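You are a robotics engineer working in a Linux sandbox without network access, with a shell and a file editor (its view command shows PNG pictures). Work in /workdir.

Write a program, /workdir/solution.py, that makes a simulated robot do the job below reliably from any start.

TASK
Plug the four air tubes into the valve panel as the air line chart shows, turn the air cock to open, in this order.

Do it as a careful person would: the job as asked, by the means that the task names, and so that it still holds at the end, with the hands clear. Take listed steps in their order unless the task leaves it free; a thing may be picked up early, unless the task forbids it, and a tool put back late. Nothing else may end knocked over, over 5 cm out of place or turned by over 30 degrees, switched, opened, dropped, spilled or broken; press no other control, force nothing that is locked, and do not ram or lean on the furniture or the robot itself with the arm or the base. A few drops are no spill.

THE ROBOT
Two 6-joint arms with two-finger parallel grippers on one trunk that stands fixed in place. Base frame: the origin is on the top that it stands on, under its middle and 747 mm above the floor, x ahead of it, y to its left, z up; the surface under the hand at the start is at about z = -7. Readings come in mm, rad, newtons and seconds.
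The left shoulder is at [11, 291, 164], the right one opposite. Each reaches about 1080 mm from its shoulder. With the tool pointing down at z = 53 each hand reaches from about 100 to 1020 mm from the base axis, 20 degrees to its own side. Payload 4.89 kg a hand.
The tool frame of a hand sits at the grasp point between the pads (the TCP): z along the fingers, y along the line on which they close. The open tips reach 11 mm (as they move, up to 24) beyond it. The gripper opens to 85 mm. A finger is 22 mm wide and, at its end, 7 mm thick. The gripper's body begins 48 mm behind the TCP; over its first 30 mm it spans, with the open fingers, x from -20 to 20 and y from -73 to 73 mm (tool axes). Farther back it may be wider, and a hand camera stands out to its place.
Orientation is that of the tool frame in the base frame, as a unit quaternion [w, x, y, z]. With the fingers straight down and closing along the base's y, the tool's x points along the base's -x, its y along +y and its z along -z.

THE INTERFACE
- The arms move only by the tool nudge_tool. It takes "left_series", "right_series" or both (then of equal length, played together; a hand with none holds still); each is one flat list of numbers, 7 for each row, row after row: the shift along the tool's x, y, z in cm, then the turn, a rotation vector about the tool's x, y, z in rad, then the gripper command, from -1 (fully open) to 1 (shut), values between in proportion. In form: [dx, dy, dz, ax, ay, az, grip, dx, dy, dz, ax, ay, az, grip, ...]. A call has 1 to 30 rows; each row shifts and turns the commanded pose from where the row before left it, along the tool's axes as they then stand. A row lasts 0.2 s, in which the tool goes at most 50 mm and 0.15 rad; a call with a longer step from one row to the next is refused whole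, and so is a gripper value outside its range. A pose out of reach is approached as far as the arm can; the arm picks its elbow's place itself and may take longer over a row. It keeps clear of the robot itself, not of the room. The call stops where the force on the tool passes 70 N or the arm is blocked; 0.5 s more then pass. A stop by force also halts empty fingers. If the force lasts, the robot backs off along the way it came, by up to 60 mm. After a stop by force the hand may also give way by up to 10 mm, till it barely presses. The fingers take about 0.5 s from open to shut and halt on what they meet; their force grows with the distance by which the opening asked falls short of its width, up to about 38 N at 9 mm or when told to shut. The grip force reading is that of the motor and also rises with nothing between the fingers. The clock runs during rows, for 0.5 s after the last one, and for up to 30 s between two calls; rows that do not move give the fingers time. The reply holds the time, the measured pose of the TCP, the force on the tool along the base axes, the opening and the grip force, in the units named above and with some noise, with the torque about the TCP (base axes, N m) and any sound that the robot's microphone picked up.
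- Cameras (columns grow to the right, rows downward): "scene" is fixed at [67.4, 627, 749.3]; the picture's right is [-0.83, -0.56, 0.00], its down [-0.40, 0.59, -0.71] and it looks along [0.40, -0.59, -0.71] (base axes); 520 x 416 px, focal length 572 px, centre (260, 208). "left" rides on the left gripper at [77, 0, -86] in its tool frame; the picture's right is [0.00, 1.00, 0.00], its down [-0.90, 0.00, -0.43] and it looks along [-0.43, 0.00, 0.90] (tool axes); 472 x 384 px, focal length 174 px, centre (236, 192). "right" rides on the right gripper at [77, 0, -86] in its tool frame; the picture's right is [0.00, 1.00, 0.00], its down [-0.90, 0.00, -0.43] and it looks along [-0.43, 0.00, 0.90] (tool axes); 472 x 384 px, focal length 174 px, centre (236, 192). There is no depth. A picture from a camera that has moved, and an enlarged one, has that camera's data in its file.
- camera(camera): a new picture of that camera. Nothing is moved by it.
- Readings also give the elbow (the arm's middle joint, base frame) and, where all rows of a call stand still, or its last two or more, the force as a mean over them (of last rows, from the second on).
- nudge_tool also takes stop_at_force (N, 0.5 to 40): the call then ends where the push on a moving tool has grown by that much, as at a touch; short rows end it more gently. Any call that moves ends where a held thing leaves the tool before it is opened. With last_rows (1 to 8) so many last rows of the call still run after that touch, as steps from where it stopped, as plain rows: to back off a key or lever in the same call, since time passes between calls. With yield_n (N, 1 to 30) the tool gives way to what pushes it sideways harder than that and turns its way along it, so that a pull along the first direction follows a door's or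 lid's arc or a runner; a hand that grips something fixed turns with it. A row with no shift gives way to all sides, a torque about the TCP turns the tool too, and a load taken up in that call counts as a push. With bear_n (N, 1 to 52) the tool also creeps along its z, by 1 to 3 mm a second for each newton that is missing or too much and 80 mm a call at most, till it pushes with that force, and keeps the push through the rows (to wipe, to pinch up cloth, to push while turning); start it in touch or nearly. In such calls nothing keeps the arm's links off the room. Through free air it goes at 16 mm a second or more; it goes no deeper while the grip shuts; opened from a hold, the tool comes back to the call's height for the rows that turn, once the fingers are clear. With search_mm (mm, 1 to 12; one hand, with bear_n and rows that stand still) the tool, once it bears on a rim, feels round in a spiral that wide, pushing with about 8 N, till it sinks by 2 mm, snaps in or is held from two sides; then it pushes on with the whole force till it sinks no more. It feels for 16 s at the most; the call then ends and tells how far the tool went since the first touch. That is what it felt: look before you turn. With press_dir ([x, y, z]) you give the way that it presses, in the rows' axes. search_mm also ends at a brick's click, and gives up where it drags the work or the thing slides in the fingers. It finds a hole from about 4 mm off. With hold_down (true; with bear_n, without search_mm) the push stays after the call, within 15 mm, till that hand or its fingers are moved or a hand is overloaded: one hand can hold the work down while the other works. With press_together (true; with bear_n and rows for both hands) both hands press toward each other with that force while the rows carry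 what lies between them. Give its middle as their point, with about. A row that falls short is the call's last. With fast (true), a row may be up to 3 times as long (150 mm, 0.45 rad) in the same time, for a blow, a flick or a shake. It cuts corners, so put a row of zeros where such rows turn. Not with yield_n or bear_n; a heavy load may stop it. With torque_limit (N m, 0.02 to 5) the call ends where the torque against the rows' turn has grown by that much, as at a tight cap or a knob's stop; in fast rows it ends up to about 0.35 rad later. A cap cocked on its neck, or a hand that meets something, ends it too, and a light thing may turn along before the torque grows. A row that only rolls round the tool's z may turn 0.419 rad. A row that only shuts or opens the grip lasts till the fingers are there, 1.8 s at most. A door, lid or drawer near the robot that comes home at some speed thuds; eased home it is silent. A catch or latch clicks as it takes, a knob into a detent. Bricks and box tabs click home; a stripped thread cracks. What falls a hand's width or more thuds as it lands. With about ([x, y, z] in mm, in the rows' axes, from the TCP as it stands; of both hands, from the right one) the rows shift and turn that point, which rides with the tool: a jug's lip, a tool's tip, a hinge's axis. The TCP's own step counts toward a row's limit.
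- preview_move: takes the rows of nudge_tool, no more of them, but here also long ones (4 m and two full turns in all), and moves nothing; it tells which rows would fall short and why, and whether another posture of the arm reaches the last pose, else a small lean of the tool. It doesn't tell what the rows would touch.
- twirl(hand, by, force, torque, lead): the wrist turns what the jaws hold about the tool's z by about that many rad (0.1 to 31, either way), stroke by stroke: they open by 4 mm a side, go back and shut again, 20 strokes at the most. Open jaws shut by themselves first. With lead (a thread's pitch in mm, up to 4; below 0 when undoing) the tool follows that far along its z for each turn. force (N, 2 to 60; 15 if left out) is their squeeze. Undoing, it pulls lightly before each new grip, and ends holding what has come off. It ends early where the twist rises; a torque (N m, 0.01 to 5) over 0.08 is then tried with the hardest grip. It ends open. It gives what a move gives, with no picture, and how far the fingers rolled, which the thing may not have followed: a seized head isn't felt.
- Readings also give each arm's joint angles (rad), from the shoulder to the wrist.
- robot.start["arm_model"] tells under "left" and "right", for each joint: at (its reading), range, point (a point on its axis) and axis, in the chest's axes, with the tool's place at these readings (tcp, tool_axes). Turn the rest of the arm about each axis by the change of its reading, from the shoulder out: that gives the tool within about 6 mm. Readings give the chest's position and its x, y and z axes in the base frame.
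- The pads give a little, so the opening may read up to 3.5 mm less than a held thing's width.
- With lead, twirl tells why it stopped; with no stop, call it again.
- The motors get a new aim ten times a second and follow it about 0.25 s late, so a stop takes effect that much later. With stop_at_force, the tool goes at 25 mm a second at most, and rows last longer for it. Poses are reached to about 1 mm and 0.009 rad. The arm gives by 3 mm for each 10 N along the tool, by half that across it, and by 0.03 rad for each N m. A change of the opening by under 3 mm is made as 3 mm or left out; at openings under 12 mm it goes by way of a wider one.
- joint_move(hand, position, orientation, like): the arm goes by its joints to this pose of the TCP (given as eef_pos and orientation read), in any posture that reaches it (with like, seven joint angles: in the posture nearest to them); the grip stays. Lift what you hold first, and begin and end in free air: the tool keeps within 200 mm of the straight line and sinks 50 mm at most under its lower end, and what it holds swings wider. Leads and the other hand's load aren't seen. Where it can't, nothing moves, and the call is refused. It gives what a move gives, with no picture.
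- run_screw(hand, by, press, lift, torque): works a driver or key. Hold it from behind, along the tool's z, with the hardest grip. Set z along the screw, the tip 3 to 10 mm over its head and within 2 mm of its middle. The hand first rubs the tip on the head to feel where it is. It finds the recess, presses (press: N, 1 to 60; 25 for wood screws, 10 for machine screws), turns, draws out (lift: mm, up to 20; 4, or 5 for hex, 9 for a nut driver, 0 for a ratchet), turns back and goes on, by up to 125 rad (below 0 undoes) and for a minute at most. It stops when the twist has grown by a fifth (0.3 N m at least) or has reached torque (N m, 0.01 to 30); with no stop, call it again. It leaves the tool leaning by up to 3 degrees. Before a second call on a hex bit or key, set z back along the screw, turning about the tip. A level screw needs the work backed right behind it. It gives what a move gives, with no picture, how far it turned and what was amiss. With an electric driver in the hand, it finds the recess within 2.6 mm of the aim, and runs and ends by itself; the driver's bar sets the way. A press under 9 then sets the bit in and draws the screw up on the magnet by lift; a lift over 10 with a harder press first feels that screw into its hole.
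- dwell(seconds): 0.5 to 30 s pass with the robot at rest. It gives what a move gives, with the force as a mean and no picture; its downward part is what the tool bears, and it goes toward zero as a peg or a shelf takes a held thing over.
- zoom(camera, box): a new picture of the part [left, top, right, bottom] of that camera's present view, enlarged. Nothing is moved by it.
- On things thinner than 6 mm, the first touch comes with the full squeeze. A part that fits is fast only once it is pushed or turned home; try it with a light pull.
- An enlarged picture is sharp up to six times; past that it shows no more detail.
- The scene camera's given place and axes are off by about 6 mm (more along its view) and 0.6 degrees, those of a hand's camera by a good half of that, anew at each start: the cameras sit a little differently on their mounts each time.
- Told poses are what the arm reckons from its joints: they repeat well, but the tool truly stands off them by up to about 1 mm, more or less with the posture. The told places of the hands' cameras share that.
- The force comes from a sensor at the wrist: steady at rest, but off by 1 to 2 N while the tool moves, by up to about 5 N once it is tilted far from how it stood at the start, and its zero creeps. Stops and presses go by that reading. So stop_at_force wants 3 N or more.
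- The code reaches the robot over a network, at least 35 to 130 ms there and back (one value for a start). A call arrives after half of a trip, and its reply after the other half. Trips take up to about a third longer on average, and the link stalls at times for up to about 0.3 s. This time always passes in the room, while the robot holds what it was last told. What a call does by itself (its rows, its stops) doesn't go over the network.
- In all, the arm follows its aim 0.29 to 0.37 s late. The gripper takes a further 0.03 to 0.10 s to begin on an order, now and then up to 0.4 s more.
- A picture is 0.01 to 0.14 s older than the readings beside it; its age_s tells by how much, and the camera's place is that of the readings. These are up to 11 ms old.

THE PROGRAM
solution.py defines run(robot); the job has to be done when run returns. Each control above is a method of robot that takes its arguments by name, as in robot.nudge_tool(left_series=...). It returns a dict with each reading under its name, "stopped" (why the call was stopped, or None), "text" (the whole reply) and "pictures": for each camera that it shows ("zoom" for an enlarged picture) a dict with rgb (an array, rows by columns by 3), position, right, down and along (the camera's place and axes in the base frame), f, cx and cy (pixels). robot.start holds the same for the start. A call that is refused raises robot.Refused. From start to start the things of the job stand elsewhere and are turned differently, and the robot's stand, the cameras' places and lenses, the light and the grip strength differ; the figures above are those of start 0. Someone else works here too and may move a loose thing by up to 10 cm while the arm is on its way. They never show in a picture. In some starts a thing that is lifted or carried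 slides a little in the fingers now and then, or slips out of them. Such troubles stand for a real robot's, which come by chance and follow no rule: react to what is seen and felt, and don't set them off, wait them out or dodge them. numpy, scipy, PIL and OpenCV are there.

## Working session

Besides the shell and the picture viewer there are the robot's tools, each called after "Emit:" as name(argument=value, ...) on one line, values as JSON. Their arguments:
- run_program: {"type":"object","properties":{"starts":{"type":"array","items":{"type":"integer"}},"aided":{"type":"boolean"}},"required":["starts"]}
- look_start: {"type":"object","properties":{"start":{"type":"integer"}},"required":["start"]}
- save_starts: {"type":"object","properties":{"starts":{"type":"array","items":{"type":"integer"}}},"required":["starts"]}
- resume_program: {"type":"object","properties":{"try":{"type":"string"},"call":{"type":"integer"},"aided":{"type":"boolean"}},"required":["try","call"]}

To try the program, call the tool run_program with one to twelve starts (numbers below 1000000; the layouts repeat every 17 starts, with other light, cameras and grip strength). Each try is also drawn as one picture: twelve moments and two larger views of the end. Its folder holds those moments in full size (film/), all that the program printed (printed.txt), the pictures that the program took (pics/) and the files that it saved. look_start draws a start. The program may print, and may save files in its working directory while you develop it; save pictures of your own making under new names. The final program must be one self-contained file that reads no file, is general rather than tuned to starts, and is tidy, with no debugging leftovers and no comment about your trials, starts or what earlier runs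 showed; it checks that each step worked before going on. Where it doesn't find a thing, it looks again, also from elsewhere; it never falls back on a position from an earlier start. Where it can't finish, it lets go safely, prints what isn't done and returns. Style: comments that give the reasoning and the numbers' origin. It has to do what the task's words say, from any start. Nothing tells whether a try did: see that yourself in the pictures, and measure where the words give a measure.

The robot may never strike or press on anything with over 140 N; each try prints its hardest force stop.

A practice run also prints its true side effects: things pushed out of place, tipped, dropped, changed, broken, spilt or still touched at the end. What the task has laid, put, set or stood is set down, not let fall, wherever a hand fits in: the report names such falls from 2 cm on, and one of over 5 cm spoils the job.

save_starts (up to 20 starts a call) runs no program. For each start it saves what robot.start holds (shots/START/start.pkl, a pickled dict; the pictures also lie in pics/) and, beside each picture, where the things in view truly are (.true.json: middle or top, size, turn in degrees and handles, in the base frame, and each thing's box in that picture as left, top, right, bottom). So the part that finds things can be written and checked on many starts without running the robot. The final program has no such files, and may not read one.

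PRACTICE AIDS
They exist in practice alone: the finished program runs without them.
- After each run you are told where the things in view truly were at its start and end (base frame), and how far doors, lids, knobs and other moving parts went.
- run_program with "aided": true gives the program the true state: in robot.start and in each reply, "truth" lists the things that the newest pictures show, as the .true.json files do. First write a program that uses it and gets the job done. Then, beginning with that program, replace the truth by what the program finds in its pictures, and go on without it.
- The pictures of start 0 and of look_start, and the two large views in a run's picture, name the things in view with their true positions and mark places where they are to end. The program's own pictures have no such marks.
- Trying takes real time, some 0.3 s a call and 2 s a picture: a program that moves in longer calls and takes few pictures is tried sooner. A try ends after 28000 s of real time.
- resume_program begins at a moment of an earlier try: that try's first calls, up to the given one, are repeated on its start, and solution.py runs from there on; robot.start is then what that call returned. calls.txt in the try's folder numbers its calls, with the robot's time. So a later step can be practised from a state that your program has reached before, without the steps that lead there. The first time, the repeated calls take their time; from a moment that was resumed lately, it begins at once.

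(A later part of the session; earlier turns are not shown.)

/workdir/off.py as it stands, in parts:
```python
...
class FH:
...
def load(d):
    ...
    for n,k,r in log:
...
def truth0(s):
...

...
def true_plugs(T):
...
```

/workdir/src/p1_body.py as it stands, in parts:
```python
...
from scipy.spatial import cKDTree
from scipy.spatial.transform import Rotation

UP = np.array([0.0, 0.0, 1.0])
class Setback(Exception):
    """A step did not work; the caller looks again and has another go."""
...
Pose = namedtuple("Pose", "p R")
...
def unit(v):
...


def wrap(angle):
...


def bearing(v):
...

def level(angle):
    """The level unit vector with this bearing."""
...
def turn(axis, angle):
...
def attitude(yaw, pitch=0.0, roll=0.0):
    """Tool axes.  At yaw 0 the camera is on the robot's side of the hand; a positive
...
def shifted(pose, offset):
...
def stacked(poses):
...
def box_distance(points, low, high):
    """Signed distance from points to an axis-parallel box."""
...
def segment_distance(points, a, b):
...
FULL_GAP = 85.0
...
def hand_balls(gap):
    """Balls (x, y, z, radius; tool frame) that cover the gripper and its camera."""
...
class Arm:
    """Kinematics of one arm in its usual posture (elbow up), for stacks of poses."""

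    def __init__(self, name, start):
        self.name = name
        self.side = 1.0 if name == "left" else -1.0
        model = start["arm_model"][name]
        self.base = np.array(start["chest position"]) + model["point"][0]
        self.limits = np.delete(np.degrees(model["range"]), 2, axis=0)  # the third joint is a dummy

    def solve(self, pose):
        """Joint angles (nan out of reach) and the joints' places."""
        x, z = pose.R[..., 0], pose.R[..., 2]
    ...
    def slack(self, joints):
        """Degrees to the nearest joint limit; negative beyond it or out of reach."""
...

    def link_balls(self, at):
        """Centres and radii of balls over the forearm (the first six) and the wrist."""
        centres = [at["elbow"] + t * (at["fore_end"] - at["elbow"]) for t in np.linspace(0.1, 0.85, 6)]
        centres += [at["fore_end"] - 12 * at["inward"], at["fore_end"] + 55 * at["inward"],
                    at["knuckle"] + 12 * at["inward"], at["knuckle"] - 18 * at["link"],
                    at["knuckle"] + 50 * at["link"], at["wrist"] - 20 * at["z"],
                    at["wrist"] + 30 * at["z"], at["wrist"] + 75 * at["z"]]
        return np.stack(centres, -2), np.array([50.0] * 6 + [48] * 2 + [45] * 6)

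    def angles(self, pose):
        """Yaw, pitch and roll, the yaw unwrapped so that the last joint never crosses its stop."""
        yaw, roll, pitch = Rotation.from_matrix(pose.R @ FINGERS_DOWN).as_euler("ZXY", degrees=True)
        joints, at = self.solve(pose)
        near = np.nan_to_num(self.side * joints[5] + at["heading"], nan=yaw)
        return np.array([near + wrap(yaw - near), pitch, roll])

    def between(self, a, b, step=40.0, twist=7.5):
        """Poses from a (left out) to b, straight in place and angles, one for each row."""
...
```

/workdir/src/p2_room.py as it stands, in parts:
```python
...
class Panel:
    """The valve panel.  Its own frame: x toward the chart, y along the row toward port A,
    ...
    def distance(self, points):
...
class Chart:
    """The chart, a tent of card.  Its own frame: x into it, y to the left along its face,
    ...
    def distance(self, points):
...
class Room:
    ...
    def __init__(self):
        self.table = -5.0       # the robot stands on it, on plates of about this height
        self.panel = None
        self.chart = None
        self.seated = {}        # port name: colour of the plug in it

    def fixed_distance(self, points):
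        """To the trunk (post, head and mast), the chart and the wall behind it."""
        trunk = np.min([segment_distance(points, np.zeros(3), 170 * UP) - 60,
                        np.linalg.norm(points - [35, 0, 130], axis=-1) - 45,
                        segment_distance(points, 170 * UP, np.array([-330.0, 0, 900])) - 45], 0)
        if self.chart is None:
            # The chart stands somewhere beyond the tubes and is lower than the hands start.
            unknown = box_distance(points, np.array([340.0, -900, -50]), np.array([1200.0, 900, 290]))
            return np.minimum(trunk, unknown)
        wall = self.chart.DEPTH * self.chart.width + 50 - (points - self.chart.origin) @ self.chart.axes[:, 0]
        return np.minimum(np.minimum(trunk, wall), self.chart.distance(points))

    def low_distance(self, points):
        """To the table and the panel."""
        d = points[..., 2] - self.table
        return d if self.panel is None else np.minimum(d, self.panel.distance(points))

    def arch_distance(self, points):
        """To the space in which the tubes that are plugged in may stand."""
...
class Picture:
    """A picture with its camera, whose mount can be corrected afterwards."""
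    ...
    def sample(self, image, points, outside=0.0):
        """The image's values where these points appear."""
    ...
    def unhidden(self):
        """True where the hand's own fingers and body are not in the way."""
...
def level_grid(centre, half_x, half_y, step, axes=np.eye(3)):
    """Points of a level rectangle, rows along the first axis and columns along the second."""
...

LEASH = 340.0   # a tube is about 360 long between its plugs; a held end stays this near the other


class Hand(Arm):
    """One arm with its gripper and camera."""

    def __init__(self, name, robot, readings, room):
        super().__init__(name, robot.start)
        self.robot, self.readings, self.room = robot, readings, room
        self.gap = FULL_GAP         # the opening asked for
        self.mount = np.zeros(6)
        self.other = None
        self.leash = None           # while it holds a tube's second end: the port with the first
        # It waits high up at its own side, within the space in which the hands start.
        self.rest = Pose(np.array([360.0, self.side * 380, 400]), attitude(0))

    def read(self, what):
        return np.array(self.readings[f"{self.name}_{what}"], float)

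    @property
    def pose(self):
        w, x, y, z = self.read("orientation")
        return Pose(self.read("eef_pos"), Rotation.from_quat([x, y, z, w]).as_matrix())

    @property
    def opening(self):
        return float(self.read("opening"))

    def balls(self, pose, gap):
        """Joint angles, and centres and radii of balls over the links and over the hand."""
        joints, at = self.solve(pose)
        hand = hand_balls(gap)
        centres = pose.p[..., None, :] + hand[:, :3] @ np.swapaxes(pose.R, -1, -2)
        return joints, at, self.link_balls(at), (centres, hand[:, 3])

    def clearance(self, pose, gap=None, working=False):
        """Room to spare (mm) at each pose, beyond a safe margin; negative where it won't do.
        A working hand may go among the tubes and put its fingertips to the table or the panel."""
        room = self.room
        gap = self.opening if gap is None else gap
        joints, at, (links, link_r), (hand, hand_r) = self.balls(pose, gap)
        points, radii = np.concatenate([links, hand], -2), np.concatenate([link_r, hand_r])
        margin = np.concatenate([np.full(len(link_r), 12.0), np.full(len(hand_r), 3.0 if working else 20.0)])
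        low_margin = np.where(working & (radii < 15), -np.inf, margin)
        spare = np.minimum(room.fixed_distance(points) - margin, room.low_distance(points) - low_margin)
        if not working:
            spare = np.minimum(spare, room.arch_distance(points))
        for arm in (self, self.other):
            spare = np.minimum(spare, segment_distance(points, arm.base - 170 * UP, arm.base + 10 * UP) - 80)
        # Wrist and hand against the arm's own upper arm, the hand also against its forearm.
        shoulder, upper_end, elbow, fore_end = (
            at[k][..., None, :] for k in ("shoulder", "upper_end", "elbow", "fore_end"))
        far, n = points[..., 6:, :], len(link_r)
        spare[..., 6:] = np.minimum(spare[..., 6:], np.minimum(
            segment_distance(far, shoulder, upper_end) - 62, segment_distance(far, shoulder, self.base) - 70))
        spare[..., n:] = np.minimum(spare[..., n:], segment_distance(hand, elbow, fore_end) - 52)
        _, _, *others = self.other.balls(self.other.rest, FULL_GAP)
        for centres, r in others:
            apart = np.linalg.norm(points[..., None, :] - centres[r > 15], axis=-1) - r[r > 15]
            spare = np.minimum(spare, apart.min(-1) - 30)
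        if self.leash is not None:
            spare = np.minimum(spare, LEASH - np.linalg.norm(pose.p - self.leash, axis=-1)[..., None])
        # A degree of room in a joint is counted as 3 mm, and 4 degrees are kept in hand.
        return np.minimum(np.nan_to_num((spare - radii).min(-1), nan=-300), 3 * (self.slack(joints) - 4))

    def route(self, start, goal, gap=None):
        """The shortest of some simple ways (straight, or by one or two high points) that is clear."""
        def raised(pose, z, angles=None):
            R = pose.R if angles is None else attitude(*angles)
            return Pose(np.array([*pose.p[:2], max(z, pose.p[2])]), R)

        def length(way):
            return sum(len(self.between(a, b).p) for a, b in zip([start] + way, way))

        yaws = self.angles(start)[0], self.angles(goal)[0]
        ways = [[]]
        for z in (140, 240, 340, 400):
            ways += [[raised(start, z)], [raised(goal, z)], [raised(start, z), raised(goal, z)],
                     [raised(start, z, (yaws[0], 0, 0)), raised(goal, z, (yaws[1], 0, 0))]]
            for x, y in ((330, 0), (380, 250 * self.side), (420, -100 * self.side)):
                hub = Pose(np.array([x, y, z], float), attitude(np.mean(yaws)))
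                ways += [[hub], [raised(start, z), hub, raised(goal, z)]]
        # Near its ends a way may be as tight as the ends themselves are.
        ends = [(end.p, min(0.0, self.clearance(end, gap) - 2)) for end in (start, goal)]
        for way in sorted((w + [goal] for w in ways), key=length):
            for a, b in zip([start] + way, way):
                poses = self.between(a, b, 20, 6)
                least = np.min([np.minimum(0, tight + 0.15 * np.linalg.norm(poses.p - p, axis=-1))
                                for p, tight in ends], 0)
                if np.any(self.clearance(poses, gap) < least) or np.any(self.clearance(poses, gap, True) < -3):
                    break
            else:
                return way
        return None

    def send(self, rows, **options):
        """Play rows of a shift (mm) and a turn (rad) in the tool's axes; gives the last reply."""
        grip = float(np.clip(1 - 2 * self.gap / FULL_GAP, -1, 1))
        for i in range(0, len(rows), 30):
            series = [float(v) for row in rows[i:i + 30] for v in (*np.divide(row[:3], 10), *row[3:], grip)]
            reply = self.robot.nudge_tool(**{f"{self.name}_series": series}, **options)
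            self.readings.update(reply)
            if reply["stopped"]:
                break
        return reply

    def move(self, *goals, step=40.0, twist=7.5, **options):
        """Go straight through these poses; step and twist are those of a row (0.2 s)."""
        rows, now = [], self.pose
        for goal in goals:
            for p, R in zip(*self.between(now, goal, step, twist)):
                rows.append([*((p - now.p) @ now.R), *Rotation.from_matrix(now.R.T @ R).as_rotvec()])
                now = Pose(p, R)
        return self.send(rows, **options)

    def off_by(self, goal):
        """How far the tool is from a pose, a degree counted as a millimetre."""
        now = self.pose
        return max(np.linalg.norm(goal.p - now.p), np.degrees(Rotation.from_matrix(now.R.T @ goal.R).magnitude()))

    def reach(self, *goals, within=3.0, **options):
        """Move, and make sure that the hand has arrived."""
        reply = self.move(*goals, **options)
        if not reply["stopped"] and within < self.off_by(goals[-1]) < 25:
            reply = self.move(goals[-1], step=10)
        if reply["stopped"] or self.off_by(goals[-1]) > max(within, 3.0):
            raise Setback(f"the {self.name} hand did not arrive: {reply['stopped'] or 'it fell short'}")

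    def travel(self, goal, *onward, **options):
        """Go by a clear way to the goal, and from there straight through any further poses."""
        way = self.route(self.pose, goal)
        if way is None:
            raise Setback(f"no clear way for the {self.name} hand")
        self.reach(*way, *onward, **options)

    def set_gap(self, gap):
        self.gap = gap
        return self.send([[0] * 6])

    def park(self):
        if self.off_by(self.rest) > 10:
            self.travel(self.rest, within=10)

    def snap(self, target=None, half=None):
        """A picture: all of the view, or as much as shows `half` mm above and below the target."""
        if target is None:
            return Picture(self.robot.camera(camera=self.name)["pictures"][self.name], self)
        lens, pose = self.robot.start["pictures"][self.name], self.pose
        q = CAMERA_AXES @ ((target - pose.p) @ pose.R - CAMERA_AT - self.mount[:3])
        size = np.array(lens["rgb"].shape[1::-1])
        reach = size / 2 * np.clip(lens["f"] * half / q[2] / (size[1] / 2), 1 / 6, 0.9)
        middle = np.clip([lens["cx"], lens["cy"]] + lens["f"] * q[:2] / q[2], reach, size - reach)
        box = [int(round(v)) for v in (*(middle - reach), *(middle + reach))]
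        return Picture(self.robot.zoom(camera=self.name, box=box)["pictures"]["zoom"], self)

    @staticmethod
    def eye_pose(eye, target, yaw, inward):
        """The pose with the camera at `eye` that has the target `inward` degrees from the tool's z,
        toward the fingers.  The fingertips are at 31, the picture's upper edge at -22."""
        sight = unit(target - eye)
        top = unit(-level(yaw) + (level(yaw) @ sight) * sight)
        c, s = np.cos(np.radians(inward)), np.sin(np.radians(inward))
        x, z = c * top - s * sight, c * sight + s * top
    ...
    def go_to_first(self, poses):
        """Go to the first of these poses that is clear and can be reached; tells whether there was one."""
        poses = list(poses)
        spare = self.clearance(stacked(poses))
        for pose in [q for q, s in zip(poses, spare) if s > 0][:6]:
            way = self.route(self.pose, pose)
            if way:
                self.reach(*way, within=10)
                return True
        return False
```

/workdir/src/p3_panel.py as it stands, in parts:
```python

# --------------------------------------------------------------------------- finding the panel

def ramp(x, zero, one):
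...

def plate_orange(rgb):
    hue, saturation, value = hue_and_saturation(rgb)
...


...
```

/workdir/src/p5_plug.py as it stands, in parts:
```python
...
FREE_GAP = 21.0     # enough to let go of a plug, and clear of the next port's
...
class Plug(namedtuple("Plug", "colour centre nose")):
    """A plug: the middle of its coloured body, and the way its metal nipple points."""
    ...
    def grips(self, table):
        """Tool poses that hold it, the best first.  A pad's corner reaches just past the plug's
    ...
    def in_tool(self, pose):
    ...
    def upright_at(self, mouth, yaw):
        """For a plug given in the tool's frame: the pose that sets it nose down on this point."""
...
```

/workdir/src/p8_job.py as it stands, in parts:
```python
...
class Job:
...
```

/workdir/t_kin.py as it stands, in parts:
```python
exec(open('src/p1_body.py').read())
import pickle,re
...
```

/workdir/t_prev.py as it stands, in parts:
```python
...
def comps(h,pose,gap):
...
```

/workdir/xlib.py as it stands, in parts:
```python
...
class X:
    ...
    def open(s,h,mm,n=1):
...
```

```bash
cd /workdir && cat >> t_prev.py <<'E'
print('----')
def um(h,pose):
    j,at=h.solve(pose); P=at['shoulder']+np.linspace(0,1,12)[:,None]*(at['upper_end']-at['shoulder'])
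    return round(segment_distance(P,170*UP,np.array([-330.,0,900])).min()),at['upper_end'].round().tolist()
o=[];b=[]
for name,gap,(p,R),r in data:
    m=re.search(r'row (\d+)',r['text']); h=H[name]; k=int(m.group(1))-1 if m else len(p)
    o.append(min(um(h,Pose(p[i],R[i])) for i in range(k)))
    if m and 'body' in r['text']:
        c=comps(h,Pose(p[k],R[k]),85); b.append((um(h,Pose(p[k],R[k])),min(c.values())))
        if min(c['upper'],c['shoul'])[0]>20: print({q:c[q] for q in c if c[q][0]<40},um(h,Pose(p[k],R[k]))[0])
    if m and 'other arm' in r['text']:
        _,_,(l,lr),(hh,hr)=h.balls(Pose(p[k],R[k]),85); _,at,(l2,lr2),(hh2,hr2)=h.other.balls(h.other.rest,85)
        A=np.concatenate([l,hh]);ar=np.concatenate([lr,hr]);B=np.concatenate([l2,hh2]);br=np.concatenate([lr2,hr2])
        D=np.linalg.norm(A[:,None]-B,axis=-1)-ar[:,None]-br
        print('other',D.min().round(),(segment_distance(A,at['shoulder'],at['upper_end'])-62-ar).min().round())
print(sorted(o)[:10]); print(sorted(b)[:12])
E
python t_prev.py | sed -n '/----/,$p'
```

```text
----
{'post': (-55, 17), 'head': (-51, 17), 'mast': (-12, 18)} 376
other 225.0 16.0
other 266.0 -5.0
{'post': (-55, 17), 'head': (-7, 17), 'mast': (-41, 17)} 379
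other 163.0 -30.0
{'post': (-31, 16), 'head': (-49, 15), 'mast': (-15, 13)} 326
other 218.0 -40.0
{'post': (-18, 19), 'head': (4, 28)} 317
other 186.0 19.0
other 137.0 13.0
{'mast': (-10, 10), 'fore': (30, 17)} 421
{} 91
{} 73
{'base': (32, 6), 'upper': (31, 38), 'shoul': (23, 38)} 176
{'post': (-70, 17), 'head': (-34, 17), 'mast': (-39, 17)} 376
{} 63
{} 84
{} 91
other 246.0 -21.0
{'post': (-49, 25), 'head': (-34, 25), 'mast': (-23, 27)} 352
other 120.0 11.0
{'mast': (32, 0), 'upper': (36, 23)} 171
{'post': (-20, 16), 'head': (-37, 28), 'mast': (-28, 8)} 336
{'mast': (-2, 11)} 412
other 246.0 -43.0
other 229.0 22.0
{'post': (-33, 17), 'head': (-3, 17), 'mast': (-19, 12)} 401
{'post': (-24, 25), 'head': (15, 23), 'mast': (-36, 28)} 398
{} 81
{'base': (29, 17), 'upper': (30, 27), 'shoul': (21, 26)} 149
other 222.0 0.0
{'post': (-20, 17), 'head': (29, 17), 'mast': (-20, 11)} 406
{'upper': (33, 33), 'shoul': (25, 33)} 80
{'post': (9, 35), 'head': (21, 29), 'mast': (-10, 8)} 334
{'post': (-70, 17), 'head': (-28, 17), 'mast': (-53, 17)} 362
{'post': (-40, 38), 'head': (-26, 38), 'mast': (7, 9)} 257
{} 90
other 6.0 125.0
[(89, [-124.0, 88.0, 400.0]), (92, [-138.0, 84.0, 382.0]), (93, [-136.0, 86.0, 387.0]), (93, [-112.0, 93.0, 415.0]), (94, [-58.0, -78.0, 426.0]), (95, [-94.0, 93.0, 427.0]), (96, [-95.0, 94.0, 428.0]), (99, [-119.0, 99.0, 418.0]), (100, [-121.0, -100.0, 418.0]), (103, [-122.0, -102.0, 421.0])]
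[((63, [-107.0, 62.0, 372.0]), (60, 23)), ((67, [-121.0, 56.0, 348.0]), (-3, 17)), ((73, [-76.0, 68.0, 403.0]), (98, 0)), ((79, [-126.0, 73.0, 375.0]), (1, 23)), ((80, [-107.0, 80.0, 400.0]), (-20, 29)), ((80, [-106.0, -80.0, 401.0]), (25, 33)), ((81, [-132.0, 72.0, 369.0]), (92, 23)), ((84, [-113.0, 84.0, 402.0]), (-6, 19)), ((84, [-91.0, 83.0, 415.0]), (95, 33)), ((90, [-143.0, 72.0, 357.0]), (-8, 33)), ((90, [-120.0, -89.0, 404.0]), (81, 23)), ((91, [-109.0, 91.0, 415.0]), (62, 23))]
```

```bash
cd /workdir && python - <<'E'
s=open('src/p3_panel.py').read()
s=s.replace('''# --------------------------------------------------------------------------- finding the panel
''','''# --------------------------------------------------------------------------- finding the walls and the panel
''').replace('''def plate_orange(rgb):''','''def find_walls(picture, table):
    """The bench stands in a corner, and the walls' blue band begins where its top ends.  Gives
    (outward normal, distance from the trunk) of the wall ahead and of the one beside, or None."""
    rgb = cv2.GaussianBlur(picture.rgb.astype(np.float32), (0, 0), 1.0) + 10
    warmth = np.where(picture.unhidden(), np.log(rgb[..., 0] / rgb[..., 2]), np.nan).astype(np.float32)
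    step, best = 4.0, (150.0, None)     # so many mm of each wall's foot must show
    for yaw in np.arange(-45, 45.1, 0.5):
        walls, lengths = [], []
        for outward, nearest in ((level(yaw), 500), (level(yaw - 90), 380)):
            grid = level_grid((nearest + 300) * outward + table * UP, 300, 900, step, turn(UP, bearing(outward)))[:, ::3]
            seen = picture.sample(warmth, grid, np.nan)
            # The step has to last for 30 mm on both sides, which the hose's edge does not.
            rows = np.lib.stride_tricks.sliding_window_view(seen, 17, axis=0)
            fall = np.nan_to_num(rows[..., [0, 4, 7]].min(-1) - rows[..., [9, 12, 16]].max(-1))
            length = 3 * step * ramp(fall, 0.05, 0.3).sum(1)
            walls.append((outward, nearest + step * (length.argmax() + 8)))
            lengths.append(length.max())
        if np.sqrt(np.prod(lengths)) > best[0]:
            best = (np.sqrt(np.prod(lengths)), walls)
    return best[1]


def plate_orange(rgb):''')
open('src/p3_panel.py','w').write(s)
E
cat > t_wall.py <<'E'
from off import *
import time
W={}
for s in list(range(17))+[20,37,29,46,22,24,25]:
    st=pickle.load(open(f'shots/{s}/start.pkl','rb')); T=truth0(s)
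    ch=[t for t in T if 'chart' in t['name']][0]; ck=[t for t in T if t['name']=='air cock'][0]
    t0=time.time(); w=find_walls(Picture(st['pictures']['right'],FH()),ch['foot_top_z'][0])
    if w: W[s%17]=w
    print(s,w and (bearing(w[0][0]).round(1),w[0][1],w[1][1],'cock',[round(d-n@ck['pivot']) for n,d in w],'chart',[round(d-n@ch['centre']) for n,d in w],wrap(ch['yaw']+90)),round(time.time()-t0,1))
    if s==1: print(w[1][1]-w[1][0]@[-178,-458,514])
pickle.dump(W,open('walls.pkl','wb'))
E
python t_wall.py
```

```text
0 (np.float64(2.0), np.float64(776.0), np.float64(580.0), 'cock', [493, 342], 'chart', [143, 662], -5.0) 0.8
1 (np.float64(-13.0), np.float64(772.0), np.float64(516.0), 'cock', [494, 334], 'chart', [131, 590], -15.0) 0.9
29.69722265515429
2 (np.float64(4.0), np.float64(760.0), np.float64(580.0), 'cock', [491, 349], 'chart', [150, 657], 6.0) 0.9
3 (np.float64(13.0), np.float64(756.0), np.float64(600.0), 'cock', [502, 336], 'chart', [132, 641], 13.0) 0.9
4 (np.float64(8.0), np.float64(788.0), np.float64(540.0), 'cock', [492, 326], 'chart', [125, 673], 9.0) 0.9
5 (np.float64(-3.0), np.float64(792.0), np.float64(556.0), 'cock', [493, 340], 'chart', [147, 653], -4.0) 0.9
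6 (np.float64(1.5), np.float64(724.0), np.float64(568.0), 'cock', [499, 335], 'chart', [135, 584], 4.0) 0.9
7 (np.float64(3.5), np.float64(716.0), np.float64(536.0), 'cock', [494, 337], 'chart', [163, 593], 3.0) 0.8
8 (np.float64(0.0), np.float64(780.0), np.float64(536.0), 'cock', [491, 333], 'chart', [138, 651], -3.0) 0.7
9 (np.float64(10.5), np.float64(740.0), np.float64(632.0), 'cock', [497, 335], 'chart', [153, 642], 14.0) 0.7
10 (np.float64(12.0), np.float64(724.0), np.float64(556.0), 'cock', [496, 347], 'chart', [143, 506], 4.0) 0.8
11 (np.float64(31.0), np.float64(640.0), np.float64(680.0), 'cock', [498, 334], 'chart', [144, 643], 31.0) 0.8
12 (np.float64(11.5), np.float64(764.0), np.float64(556.0), 'cock', [496, 348], 'chart', [148, 661], 9.0) 0.8
13 (np.float64(7.5), np.float64(764.0), np.float64(544.0), 'cock', [491, 345], 'chart', [112, 667], 8.0) 0.8
14 (np.float64(-8.0), np.float64(752.0), np.float64(548.0), 'cock', [493, 335], 'chart', [130, 608], -9.0) 0.8
15 (np.float64(11.0), np.float64(712.0), np.float64(612.0), 'cock', [496, 339], 'chart', [162, 579], 12.0) 0.7
16 (np.float64(1.0), np.float64(780.0), np.float64(548.0), 'cock', [490, 346], 'chart', [137, 594], 4.0) 0.7
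20 (np.float64(13.5), np.float64(748.0), np.float64(612.0), 'cock', [496, 346], 'chart', [124, 647], 13.0) 0.7
37 (np.float64(13.0), np.float64(748.0), np.float64(604.0), 'cock', [494, 340], 'chart', [124, 645], 13.0) 0.7
29 (np.float64(11.0), np.float64(772.0), np.float64(552.0), 'cock', [502, 347], 'chart', [157, 663], 9.0) 0.7
46 (np.float64(11.5), np.float64(768.0), np.float64(556.0), 'cock', [500, 348], 'chart', [152, 661], 9.0) 0.7
22 (np.float64(-3.5), np.float64(792.0), np.float64(548.0), 'cock', [491, 335], 'chart', [148, 651], -4.0) 0.7
24 (np.float64(3.0), np.float64(712.0), np.float64(524.0), 'cock', [488, 327], 'chart', [160, 586], 3.0) 0.7
25 (np.float64(0.5), np.float64(780.0), np.float64(544.0), 'cock', [493, 338], 'chart', [137, 653], -3.0) 0.8
```

```bash
cd /workdir && cp -r src src_v1 && python - <<'E'
import re
s=open('src/p1_body.py').read()
a=s.index('    def link_balls(self, at):'); b=s.index('    def angles(self, pose):')
s=s[:a]+'''    def balls(self, pose, gap):
        """Joint angles, the joints' places, and the centres and radii of balls that cover
        the arm from the shoulder out; those of the wrist and of the hand begin at WRIST and HAND."""
        joints, at = self.solve(pose)
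        links = [(at["shoulder"] + t * (at["upper_end"] - at["shoulder"]), 58) for t in np.linspace(0, 1, 7)]
        links += [(at["elbow"] + t * (at["fore_end"] - at["elbow"]), 50) for t in np.linspace(0, 0.85, 7)]
        links += [(at["fore_end"] + d * at["inward"], 48) for d in (-12, 55)]
        links += [(at["knuckle"] + d * at[way], 45) for d, way in ((12, "inward"), (-18, "link"), (50, "link"))]
        links += [(at["wrist"] + d * at["z"], 45) for d in (-20, 30, 75)]
        hand = hand_balls(gap)
        centres = np.concatenate([np.stack([centre for centre, _ in links], -2),
                                  pose.p[..., None, :] + hand[:, :3] @ np.swapaxes(pose.R, -1, -2)], -2)
        return joints, at, centres, np.concatenate([[radius for _, radius in links], hand[:, 3]])

'''+s[b:]
s=s.replace('''    """Kinematics of one arm in its usual posture (elbow up), for stacks of poses."""
''','''    """Kinematics of one arm in its usual posture (elbow up), for stacks of poses."""

    WRIST, HAND = 14, 22
''')
open('src/p1_body.py','w').write(s)

s=open('src/p2_room.py').read()
a=s.index('    def fixed_distance(self, points):'); b=s.index('    def low_distance')
s=s[:a]+'''    def fixed_distance(self, points):
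        """To the trunk (post, head and mast), the walls and the chart."""
        distances = [segment_distance(points, np.zeros(3), 170 * UP) - 50,
                     np.linalg.norm(points - [35, 0, 130], axis=-1) - 35,
                     segment_distance(points, 170 * UP, np.array([-330.0, 0, 900])) - 32]
        # The walls stand some 20 mm behind the line at which the bench hides them.
        distances += [far + 10 - points @ outward for outward, far in self.walls]
        # Until it is found, the chart is somewhere beyond the tubes, and lower than the hands start.
        distances.append(self.chart.distance(points) if self.chart else
                         box_distance(points, np.array([340.0, -900, -50]), np.array([1200.0, 900, 290])))
        return np.min(distances, 0)

'''+s[b:]
s=s.replace('''        self.panel = None
        self.chart = None
''','''        self.walls = []
        self.panel = None
        self.chart = None
''')
a=s.index('class Hand(Arm):'); b=s.index('    def snap(self')
s=s[:a]+'''class Hand(Arm):
    """One arm with its gripper and camera."""

    def __init__(self, name, robot, readings, room):
        super().__init__(name, robot.start)
        self.robot, self.readings, self.room = robot, readings, room
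        self.gap = FULL_GAP         # the opening asked for
        self.mount = np.zeros(6)
        self.other = None
        self.leash = None           # while it holds a tube's second end: the port with the first
        # It waits at its own side, high enough for the other hand to work beneath it.
        self.rest = Pose(np.array([400.0, self.side * 380, 500]), attitude(0))
        self.station = self.rest    # where it is while the other hand works

    def read(self, what):
        return np.array(self.readings[f"{self.name}_{what}"], float)

    @property
    def pose(self):
        w, x, y, z = self.read("orientation")
        return Pose(self.read("eef_pos"), Rotation.from_quat([x, y, z, w]).as_matrix())

    @property
    def opening(self):
        return float(self.read("opening"))

    def clearance(self, pose, gap=None, working=False):
        """Room to spare (mm) at each pose, beyond a safe margin; negative where it won't do.
        A working hand may go among the tubes and put its fingertips to the table or the panel."""
        room, other = self.room, self.other
        joints, at, points, radii = self.balls(pose, max(self.opening, self.gap) if gap is None else gap)
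        margin = np.where(np.arange(len(radii)) < self.HAND, 12.0, 3.0 if working else 20.0)
        low_margin = np.where(working & (radii < 15), -np.inf, margin)
        spare = np.minimum(room.fixed_distance(points) - margin, room.low_distance(points) - low_margin)
        if not working:
            spare = np.minimum(spare, room.arch_distance(points))
        # The arm's own links, as thick as the robot's controller takes them to be.
        shoulder, upper_end, elbow, fore_end = (
            at[k][..., None, :] for k in ("shoulder", "upper_end", "elbow", "fore_end"))
        for first, a, b, radius in ((self.WRIST, shoulder, upper_end, 82), (self.WRIST, shoulder, self.base, 90),
                                    (self.HAND, elbow, fore_end, 62),
                                    *((self.WRIST, arm.base * [1, 1, 0], arm.base, 85) for arm in (self, other))):
            spare[..., first:] = np.minimum(spare[..., first:], segment_distance(points[..., first:, :], a, b) - radius)
        _, _, centres, sizes = other.balls(other.station, FULL_GAP)
        apart = cdist(points.reshape(-1, 3), centres[sizes > 10]) - sizes[sizes > 10]
        spare = np.minimum(spare, apart.min(1).reshape(spare.shape) - 28)
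        spare = np.nan_to_num((spare - radii).min(-1), nan=-300)
        if self.leash is not None:
            spare = np.minimum(spare, LEASH - np.linalg.norm(pose.p - self.leash, axis=-1))
        # A degree of room in a joint is counted as 3 mm, and 4 degrees are kept in hand.
        return np.minimum(spare, 3 * (self.slack(joints) - 4))

    def routes(self, start, goal):
        """Those of some simple ways (straight, or by a few high points) that are clear, the shortest first."""
        def raised(pose, z, angles=None):
            R = pose.R if angles is None else attitude(*angles)
            return Pose(np.array([*pose.p[:2], max(z, pose.p[2])]), R)

        def length(way):
            return sum(len(self.between(a, b).p) for a, b in zip([start] + way, way))

        def clear(a, b):
            poses = self.between(a, b, 20, 6)
            # Near its ends a way may be as tight as the ends themselves are.
            return all(np.all(self.clearance(poses, working=working) >= np.min([
                np.minimum(0, tight - 2 + 0.15 * np.linalg.norm(poses.p - p, axis=-1))
                for p, tight in zip(ends.p, tightness[working])], 0)) for working in (False, True))

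        ends = stacked([start, goal])
        tightness = {working: self.clearance(ends, working=working) for working in (False, True)}
        yaws = self.angles(start)[0], self.angles(goal)[0]
        ways = [[]]
        for z in (140, 240, 340, 420):
            if z > ends.p[:, 2].min():
                ways += [[raised(start, z)], [raised(goal, z)], [raised(start, z), raised(goal, z)]]
            ways.append([raised(start, z, (yaws[0], 0, 0)), raised(goal, z, (yaws[1], 0, 0))])
            for x, y in ((330, 0), (380, 250 * self.side), (420, -100 * self.side)):
                hub = Pose(np.array([x, y, z], float), attitude(np.mean(yaws)))
                ways += [[hub], [raised(start, z), hub, raised(goal, z)]]
        for way in sorted((w + [goal] for w in ways), key=length):
            if all(clear(a, b) for a, b in zip([start] + way, way)):
                yield way

    def rows(self, goals, step, twist):
        """Rows of a shift (mm) and a turn (rad) in the tool's axes that lead straight through these poses."""
        rows, now = [], self.pose
        for goal in goals:
            for p, R in zip(*self.between(now, goal, step, twist)):
                rows.append([*((p - now.p) @ now.R), *Rotation.from_matrix(now.R.T @ R).as_rotvec()])
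                now = Pose(p, R)
        return rows

    def series(self, rows):
        grip = np.clip(1 - 2 * self.gap / FULL_GAP, -1, 1)
        return {f"{self.name}_series": [float(v) for row in rows for v in (*np.divide(row[:3], 10), *row[3:], grip)]}

    def send(self, rows, **options):
        """Play these rows, 30 to a call; gives the last reply."""
        for i in range(0, len(rows), 30):
            reply = self.robot.nudge_tool(**self.series(rows[i:i + 30]), **options)
            self.readings.update(reply)
            if reply["stopped"] or "out of reach" in reply["text"]:
                break
        return reply

    def move(self, *goals, step=40.0, twist=7.5, **options):
        """Go straight through these poses; step and twist are those of a row (0.2 s)."""
        return self.send(self.rows(goals, step, twist), **options)

    def in_reach(self, *goals):
        """Whether the robot itself would go through these poses.  A preview takes 30 rows, but long ones."""
        coarse = (self.rows(goals, 40 * k, 7.5 * k) for k in (1, 1.5, 2, 3, 5, 100))
        rows = next(rows for rows in coarse if len(rows) <= 30)
        return "fall short" not in self.robot.preview_move(**self.series(rows))["text"]

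    def off_by(self, goal):
        """How far the tool is from a pose, a degree counted as a millimetre."""
        now = self.pose
        return max(np.linalg.norm(goal.p - now.p), np.degrees(Rotation.from_matrix(now.R.T @ goal.R).magnitude()))

    def reach(self, *goals, within=3.0, **options):
        """Move, and make sure that the hand has arrived.  If it is stopped, it backs off the way it came."""
        way = [self.pose, *goals]
        reply = self.move(*goals, **options)
        if not reply["stopped"] and within < self.off_by(goals[-1]) < 25:
            reply = self.move(goals[-1], step=10)
        if "blocked" in (reply["stopped"] or ""):
            trail = way[:1] + [Pose(*pose) for a, b in zip(way, goals) for pose in zip(*self.between(a, b))]
            self.move(trail[max(0, np.argmin([self.off_by(pose) for pose in trail]) - 2)], step=20)
        if reply["stopped"] or self.off_by(goals[-1]) > max(within, 3.0):
            raise Setback(f"the {self.name} hand did not arrive: {reply['stopped'] or 'it fell short'}")

    def way_to(self, goal, *onward):
        """A clear way to the goal, and from there straight through any further poses; or None."""
        ways = (way + list(onward) for way in itertools.islice(self.routes(self.pose, goal), 5))
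        return next((way for way in ways if self.in_reach(*way)), None)

    def travel(self, goal, *onward, **options):
        way = self.way_to(goal, *onward)
        if way is None:
            raise Setback(f"no clear way for the {self.name} hand")
        self.reach(*way, **options)

    def set_gap(self, gap):
        self.gap = gap
        return self.send([[0] * 6])

    def park(self):
        if self.off_by(self.rest) > 10:
            self.travel(self.rest, within=10)

'''+s[b:]
s=s.replace("way = self.route(self.pose, pose)","way = self.way_to(pose)")
s=s.replace("LEASH = 340.0 ","LEASH = 345.0 ")
open('src/p2_room.py','w').write(s)
s=open('src/p1_body.py').read()
s=s.replace("from scipy.spatial.transform","from scipy.spatial.distance import cdist\nfrom scipy.spatial.transform")
open('src/p1_body.py','w').write(s)
E
cat >> off.py <<'E'

def sim_job(s):
    """a Job with the room taken from the truth of a saved start"""
    st=pickle.load(open(f'shots/{s}/start.pkl','rb')); T=truth0(s)
    class RB: start=st
    job=Job(RB); room=job.room
    ch=[t for t in T if 'chart' in t['name']][0]; ck=[t for t in T if t['name']=='air cock'][0]
    room.walls=pickle.load(open('walls.pkl','rb'))[s%17]; yaw=bearing(room.walls[0][0]); room.table=ch['foot_top_z'][0]
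    room.panel=Panel(np.array(ck['pivot'])-turn(UP,yaw)@Panel.COCK,yaw)
    cy=wrap(ch['yaw']+90); room.chart=Chart(np.array([*ch['centre'][:2],room.table])-level(cy)*ch['size'][1]/2,cy,ch['size'][0])
    job.wiring=dict(blue=('1','C'),yellow=('A','2'),red=('3','D'),green=('B','4'))
    return job,true_plugs(T)
def note(*a): pass
def TRUTH(*a): return ''
E
cat > t_feas.py <<'E'
from off import *
for s in range(17):
    job,plugs=sim_job(s); room=job.room; panel=room.panel
    p0=Plug('red',np.array([400,0,room.table+6.65]),level(0)); g=p0.grips(room.table)[0]; held=p0.in_tool(g)
    out=[]
    for port in Panel.PORTS:
        o=port+':'
        for hand in job.hands:
            sw=np.arange(-60,61,15); poses=stacked([held.upright_at(panel.ports[port],panel.yaw+180+x) for x in sw]); away=unit(poses.R[...,2]*[-1,-1,0])
            sp=np.min([hand.clearance(shifted(poses,o_),FREE_GAP,True) for o_ in (-13*UP,25*UP,30*UP+80*away)],0)
            o+=''.join('#' if x>0 else '.' for x in sp)+'|'
        out.append(o)
    print(f'{s:2d}',' '.join(out),[round(float(h.clearance(h.rest))) for h in job.hands])
E
python t_feas.py
```

```text
 0 A:##...####|######...| B:#...#####|#######..| 1:...######|#######..| 2:...######|#######..| 3:...######|#######..| 4:..#######|######...| C:..#######|######...| D:..#######|#####...#| [97, 29]
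 1 A:###...###|#######..| B:##...####|########.| 1:#...#####|########.| 2:#...#####|########.| 3:#...#####|#######..| 4:#..######|#######..| C:...######|#######..| D:...######|.#####...| [96, 46]
 2 A:##....##.|######...| B:#...#####|#######..| 1:...######|#######..| 2:...######|#######..| 3:..#######|#######..| 4:..#######|######...| C:..#######|######...| D:..#######|#####...#| [93, 21]
 3 A:.....#...|#####....| B:...####..|#######..| 1:..######.|#######..| 2:..######.|######...| 3:..#######|######...| 4:..#######|######...| C:.########|#####...#| D:.########|####...##| [65, 16]
 4 A:##.......|#####....| B:#....###.|######...| 1:...######|#######..| 2:...######|#######..| 3:...######|######...| 4:..#######|######...| C:..#######|######..#| D:..#######|.####...#| [96, -34]
 5 A:##....###|######...| B:#....####|#######..| 1:#...#####|#######..| 2:#..######|#######..| 3:...######|#######..| 4:...######|#######..| C:...######|######...| D:..#######|#####...#| [97, 23]
 6 A:#.....#..|#######..| B:....####.|#######..| 1:...######|#######..| 2:...######|#######..| 3:..#######|#######..| 4:..#######|#######..| C:..#######|######...| D:.########|#####....| [79, 19]
 7 A:##.......|.#####...| B:#....##..|#######..| 1:...#####.|#######..| 2:...#####.|#######..| 3:..#######|#######..| 4:..#######|#######..| C:..#######|######...| D:..#######|######...| [63, -31]
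 8 A:##....###|######...| B:#....####|#######..| 1:#...#####|#######..| 2:...######|#######..| 3:...######|#######..| 4:...######|#######..| C:..#######|######...| D:..#######|#####...#| [97, 0]
 9 A:....###..|######...| B:...#####.|#######..| 1:..######.|######...| 2:..#######|######...| 3:..#######|######...| 4:.########|######...| C:.########|#####...#| D:.########|####...##| [87, 50]
10 A:#........|.........| B:....##...|####.....| 1:...####..|######...| 2:..#####..|#######..| 3:..######.|#######..| 4:..######.|######...| C:.########|######...| D:.########|#####...#| [55, -30]
11 A:###......|#........| B:#####....|#####....| 1:######...|######...| 2:#######..|#####....| 3:#######..|#####....| 4:########.|#####....| C:#########|####...##| D:#########|###...###| [44, 73]
12 A:##.......|.####....| B:.....##..|######...| 1:...#####.|#######..| 2:...#####.|#######..| 3:..######.|######...| 4:..#######|######...| C:..#######|######..#| D:.########|#####...#| [71, -28]
13 A:##.......|#####....| B:#....###.|######...| 1:...#####.|#######..| 2:...######|#######..| 3:...######|#######..| 4:..#######|######...| C:..#######|######...| D:..#######|#####...#| [83, -28]
14 A:##....###|#######..| B:#....####|########.| 1:#...#####|########.| 2:...######|#######..| 3:...######|#######..| 4:...######|#######..| C:..#######|######...| D:..#######|.#####...| [97, 47]
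15 A:....#....|###......| B:...####..|######...| 1:..######.|#######..| 2:..######.|#######..| 3:.########|######...| 4:.########|######...| C:.########|#####...#| D:.########|####....#| [68, 29]
16 A:##....###|#####....| B:#....####|#######..| 1:#...#####|#######..| 2:...######|#######..| 3:...######|#######..| 4:...######|#######..| C:..#######|######...| D:..#######|#####...#| [96, 2]
```

```bash
cd /workdir && cat >> off.py <<'E'
def explain(h,pose,gap=21,working=True):
    room,other=h.room,h.other; joints,at,P,r=h.balls(pose,gap); out={}
    if np.isnan(joints).any(): return 'unreach'
    margin=np.where(np.arange(len(r))<h.HAND,12.,3. if working else 20.)
    def put(k,d,first=0): d=(d-r)[first:]; out[f'{k}{d.argmin()+first}']=round(d.min())
    put('fix',room.fixed_distance(P)-margin); put('chart',room.chart.distance(P)-margin-.6); put('low',np.where(r<15,999,room.low_distance(P)-margin))
    put('upper',segment_distance(P,at['shoulder'],at['upper_end'])-82,h.WRIST); put('shoul',segment_distance(P,at['shoulder'],h.base)-90,h.WRIST)
    put('fore',segment_distance(P,at['elbow'],at['fore_end'])-62,h.HAND)
    put('base',segment_distance(P,h.base*[1,1,0],h.base)-85,h.WRIST); put('obase',segment_distance(P,other.base*[1,1,0],other.base)-85,h.WRIST)
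    _,_,c,sz=other.balls(other.station,85); D=cdist(P,c)-sz; put(f'oth{np.unravel_index((D-r[:,None]).argmin(),D.shape)[1]}_',D.min(1)-28)
    rm=np.minimum(joints-h.limits[:,0],h.limits[:,1]-joints); out[f'j{rm.argmin()+1}']=round(3*(rm.min()-4))
    k=min(out,key=out.get); return f'{k}:{out[k]}'
E
cat > t_x.py <<'E'
from off import *
for s in (10,11,15,7):
    job,plugs=sim_job(s); room=job.room; panel=room.panel
    if s==10: print(job.hands[0].limits.round())
    print(s,panel.ports['A'].round())
    for slant in (45,30):
      p0=Plug('red',np.array([400,0,room.table+6.65]),level(0)); g=p0.grips(room.table)[0 if slant==45 else 3]; held=p0.in_tool(g)
      for hand in job.hands:
        print(' ',slant,hand.name,' '.join(f"{x}={explain(hand,shifted(held.upright_at(panel.ports['A'],panel.yaw+180+x),0*UP))}" for x in range(-90,76,15)))
E
python t_x.py
```

```text
[[-170.  170.]
 [ -95.  112.]
 [   2.  164.]
 [ -66.  273.]
 [-170.  170.]
 [-175.  175.]]
10 [136. 292.  42.]
  45 left -90=low25:12 -75=low25:15 -60=j6:13 -45=j6:0 -30=j6:-12 -15=j6:-22 0=j6:-23 15=shoul22:-29 30=shoul22:-63 45=shoul23:-103 60=shoul24:-110 75=unreach
  45 right -90=oth0_22:-32 -75=oth0_22:-25 -60=oth0_22:-19 -45=oth0_22:-14 -30=oth0_22:-11 -15=oth0_22:-9 0=oth0_22:-9 15=oth0_22:-10 30=oth0_22:-13 45=unreach 60=unreach 75=unreach
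  30 left -90=low25:-23 -75=low25:-22 -60=low25:-3 -45=j6:-10 -30=j6:-18 -15=j6:-24 0=j6:-25 15=j6:-22 30=shoul22:-41 45=shoul23:-71 60=shoul24:-100 75=shoul20:-121
  30 right -90=low25:-23 -75=low25:-22 -60=low25:-3 -45=oth0_22:6 -30=oth0_22:9 -15=oth0_22:11 0=oth0_22:11 15=oth0_22:10 30=unreach 45=unreach 60=unreach 75=unreach
11 [ 31. 159.  53.]
  45 left -90=j6:-19 -75=j6:-3 -60=j6:14 -45=j6:30 -30=shoul36:38 -15=shoul36:-2 0=shoul36:-39 15=shoul24:-75 30=unreach 45=unreach 60=unreach 75=unreach
  45 right -90=fix21:9 -75=low25:15 -60=oth0_36:19 -45=oth0_36:0 -30=oth0_36:-16 -15=oth0_36:-27 0=oth0_24:-50 15=oth0_24:-76 30=oth1_21:-99 45=oth1_21:-101 60=oth3_17:-102 75=oth2_15:-103
  30 left -90=low25:-23 -75=low25:-22 -60=low25:-3 -45=j6:9 -30=j6:19 -15=shoul36:-1 0=shoul36:-37 15=shoul21:-94 30=unreach 45=unreach 60=unreach 75=unreach
  30 right -90=low25:-23 -75=low25:-22 -60=low25:-3 -45=oth0_36:11 -30=oth0_36:-7 -15=oth0_36:-21 0=oth0_24:-50 15=oth0_24:-84 30=oth0_21:-111 45=oth0_21:-89 60=obase19:-70 75=oth2_13:-94
15 [142. 224.  43.]
  45 left -90=low25:12 -75=j6:11 -60=j6:-5 -45=j6:-21 -30=j6:-18 -15=j6:-5 0=j6:8 15=shoul36:5 30=shoul36:-36 45=shoul23:-72 60=upper24:-115 75=unreach
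  45 right -90=low25:12 -75=low25:15 -60=low25:22 -45=oth0_22:26 -30=oth0_35:19 -15=oth0_35:10 0=oth0_36:-1 15=oth0_36:-15 30=oth0_36:-31 45=oth0_36:-45 60=oth0_36:-57 75=oth0_23:-69
  30 left -90=low25:-23 -75=low25:-22 -60=j6:-13 -45=j6:-23 -30=j6:-21 -15=j6:-13 0=j6:-5 15=j6:1 30=shoul36:-23 45=shoul23:-60 60=shoul21:-114 75=unreach
  30 right -90=low25:-23 -75=low25:-22 -60=low25:-3 -45=low25:26 -30=low25:26 -15=oth0_35:24 0=oth0_35:14 15=oth0_35:3 30=oth0_36:-11 45=oth0_36:-24 60=unreach 75=unreach
7 [176. 279.  50.]
  45 left -90=low25:12 -75=low25:15 -60=low25:22 -45=j6:9 -30=j6:-6 -15=j6:-20 0=j6:-22 15=j6:-11 30=j6:-1 45=shoul36:-33 60=shoul22:-73 75=shoul23:-117
  45 right -90=oth0_46:-16 -75=oth0_45:-2 -60=oth0_45:8 -45=oth0_45:18 -30=oth0_43:24 -15=oth0_43:27 0=oth0_33:26 15=oth0_34:22 30=oth0_35:15 45=oth0_35:6 60=unreach 75=unreach
  30 left -90=low25:-23 -75=low25:-22 -60=low25:-3 -45=j6:-4 -30=j6:-13 -15=j6:-22 0=j6:-24 15=j6:-17 30=j6:-11 45=shoul35:-20 60=shoul22:-56 75=shoul24:-96
  30 right -90=low25:-23 -75=low25:-22 -60=low25:-3 -45=oth0_37:24 -30=oth0_37:26 -15=low25:27 0=low25:27 15=oth0_27:26 30=unreach 45=unreach 60=unreach 75=unreach
```

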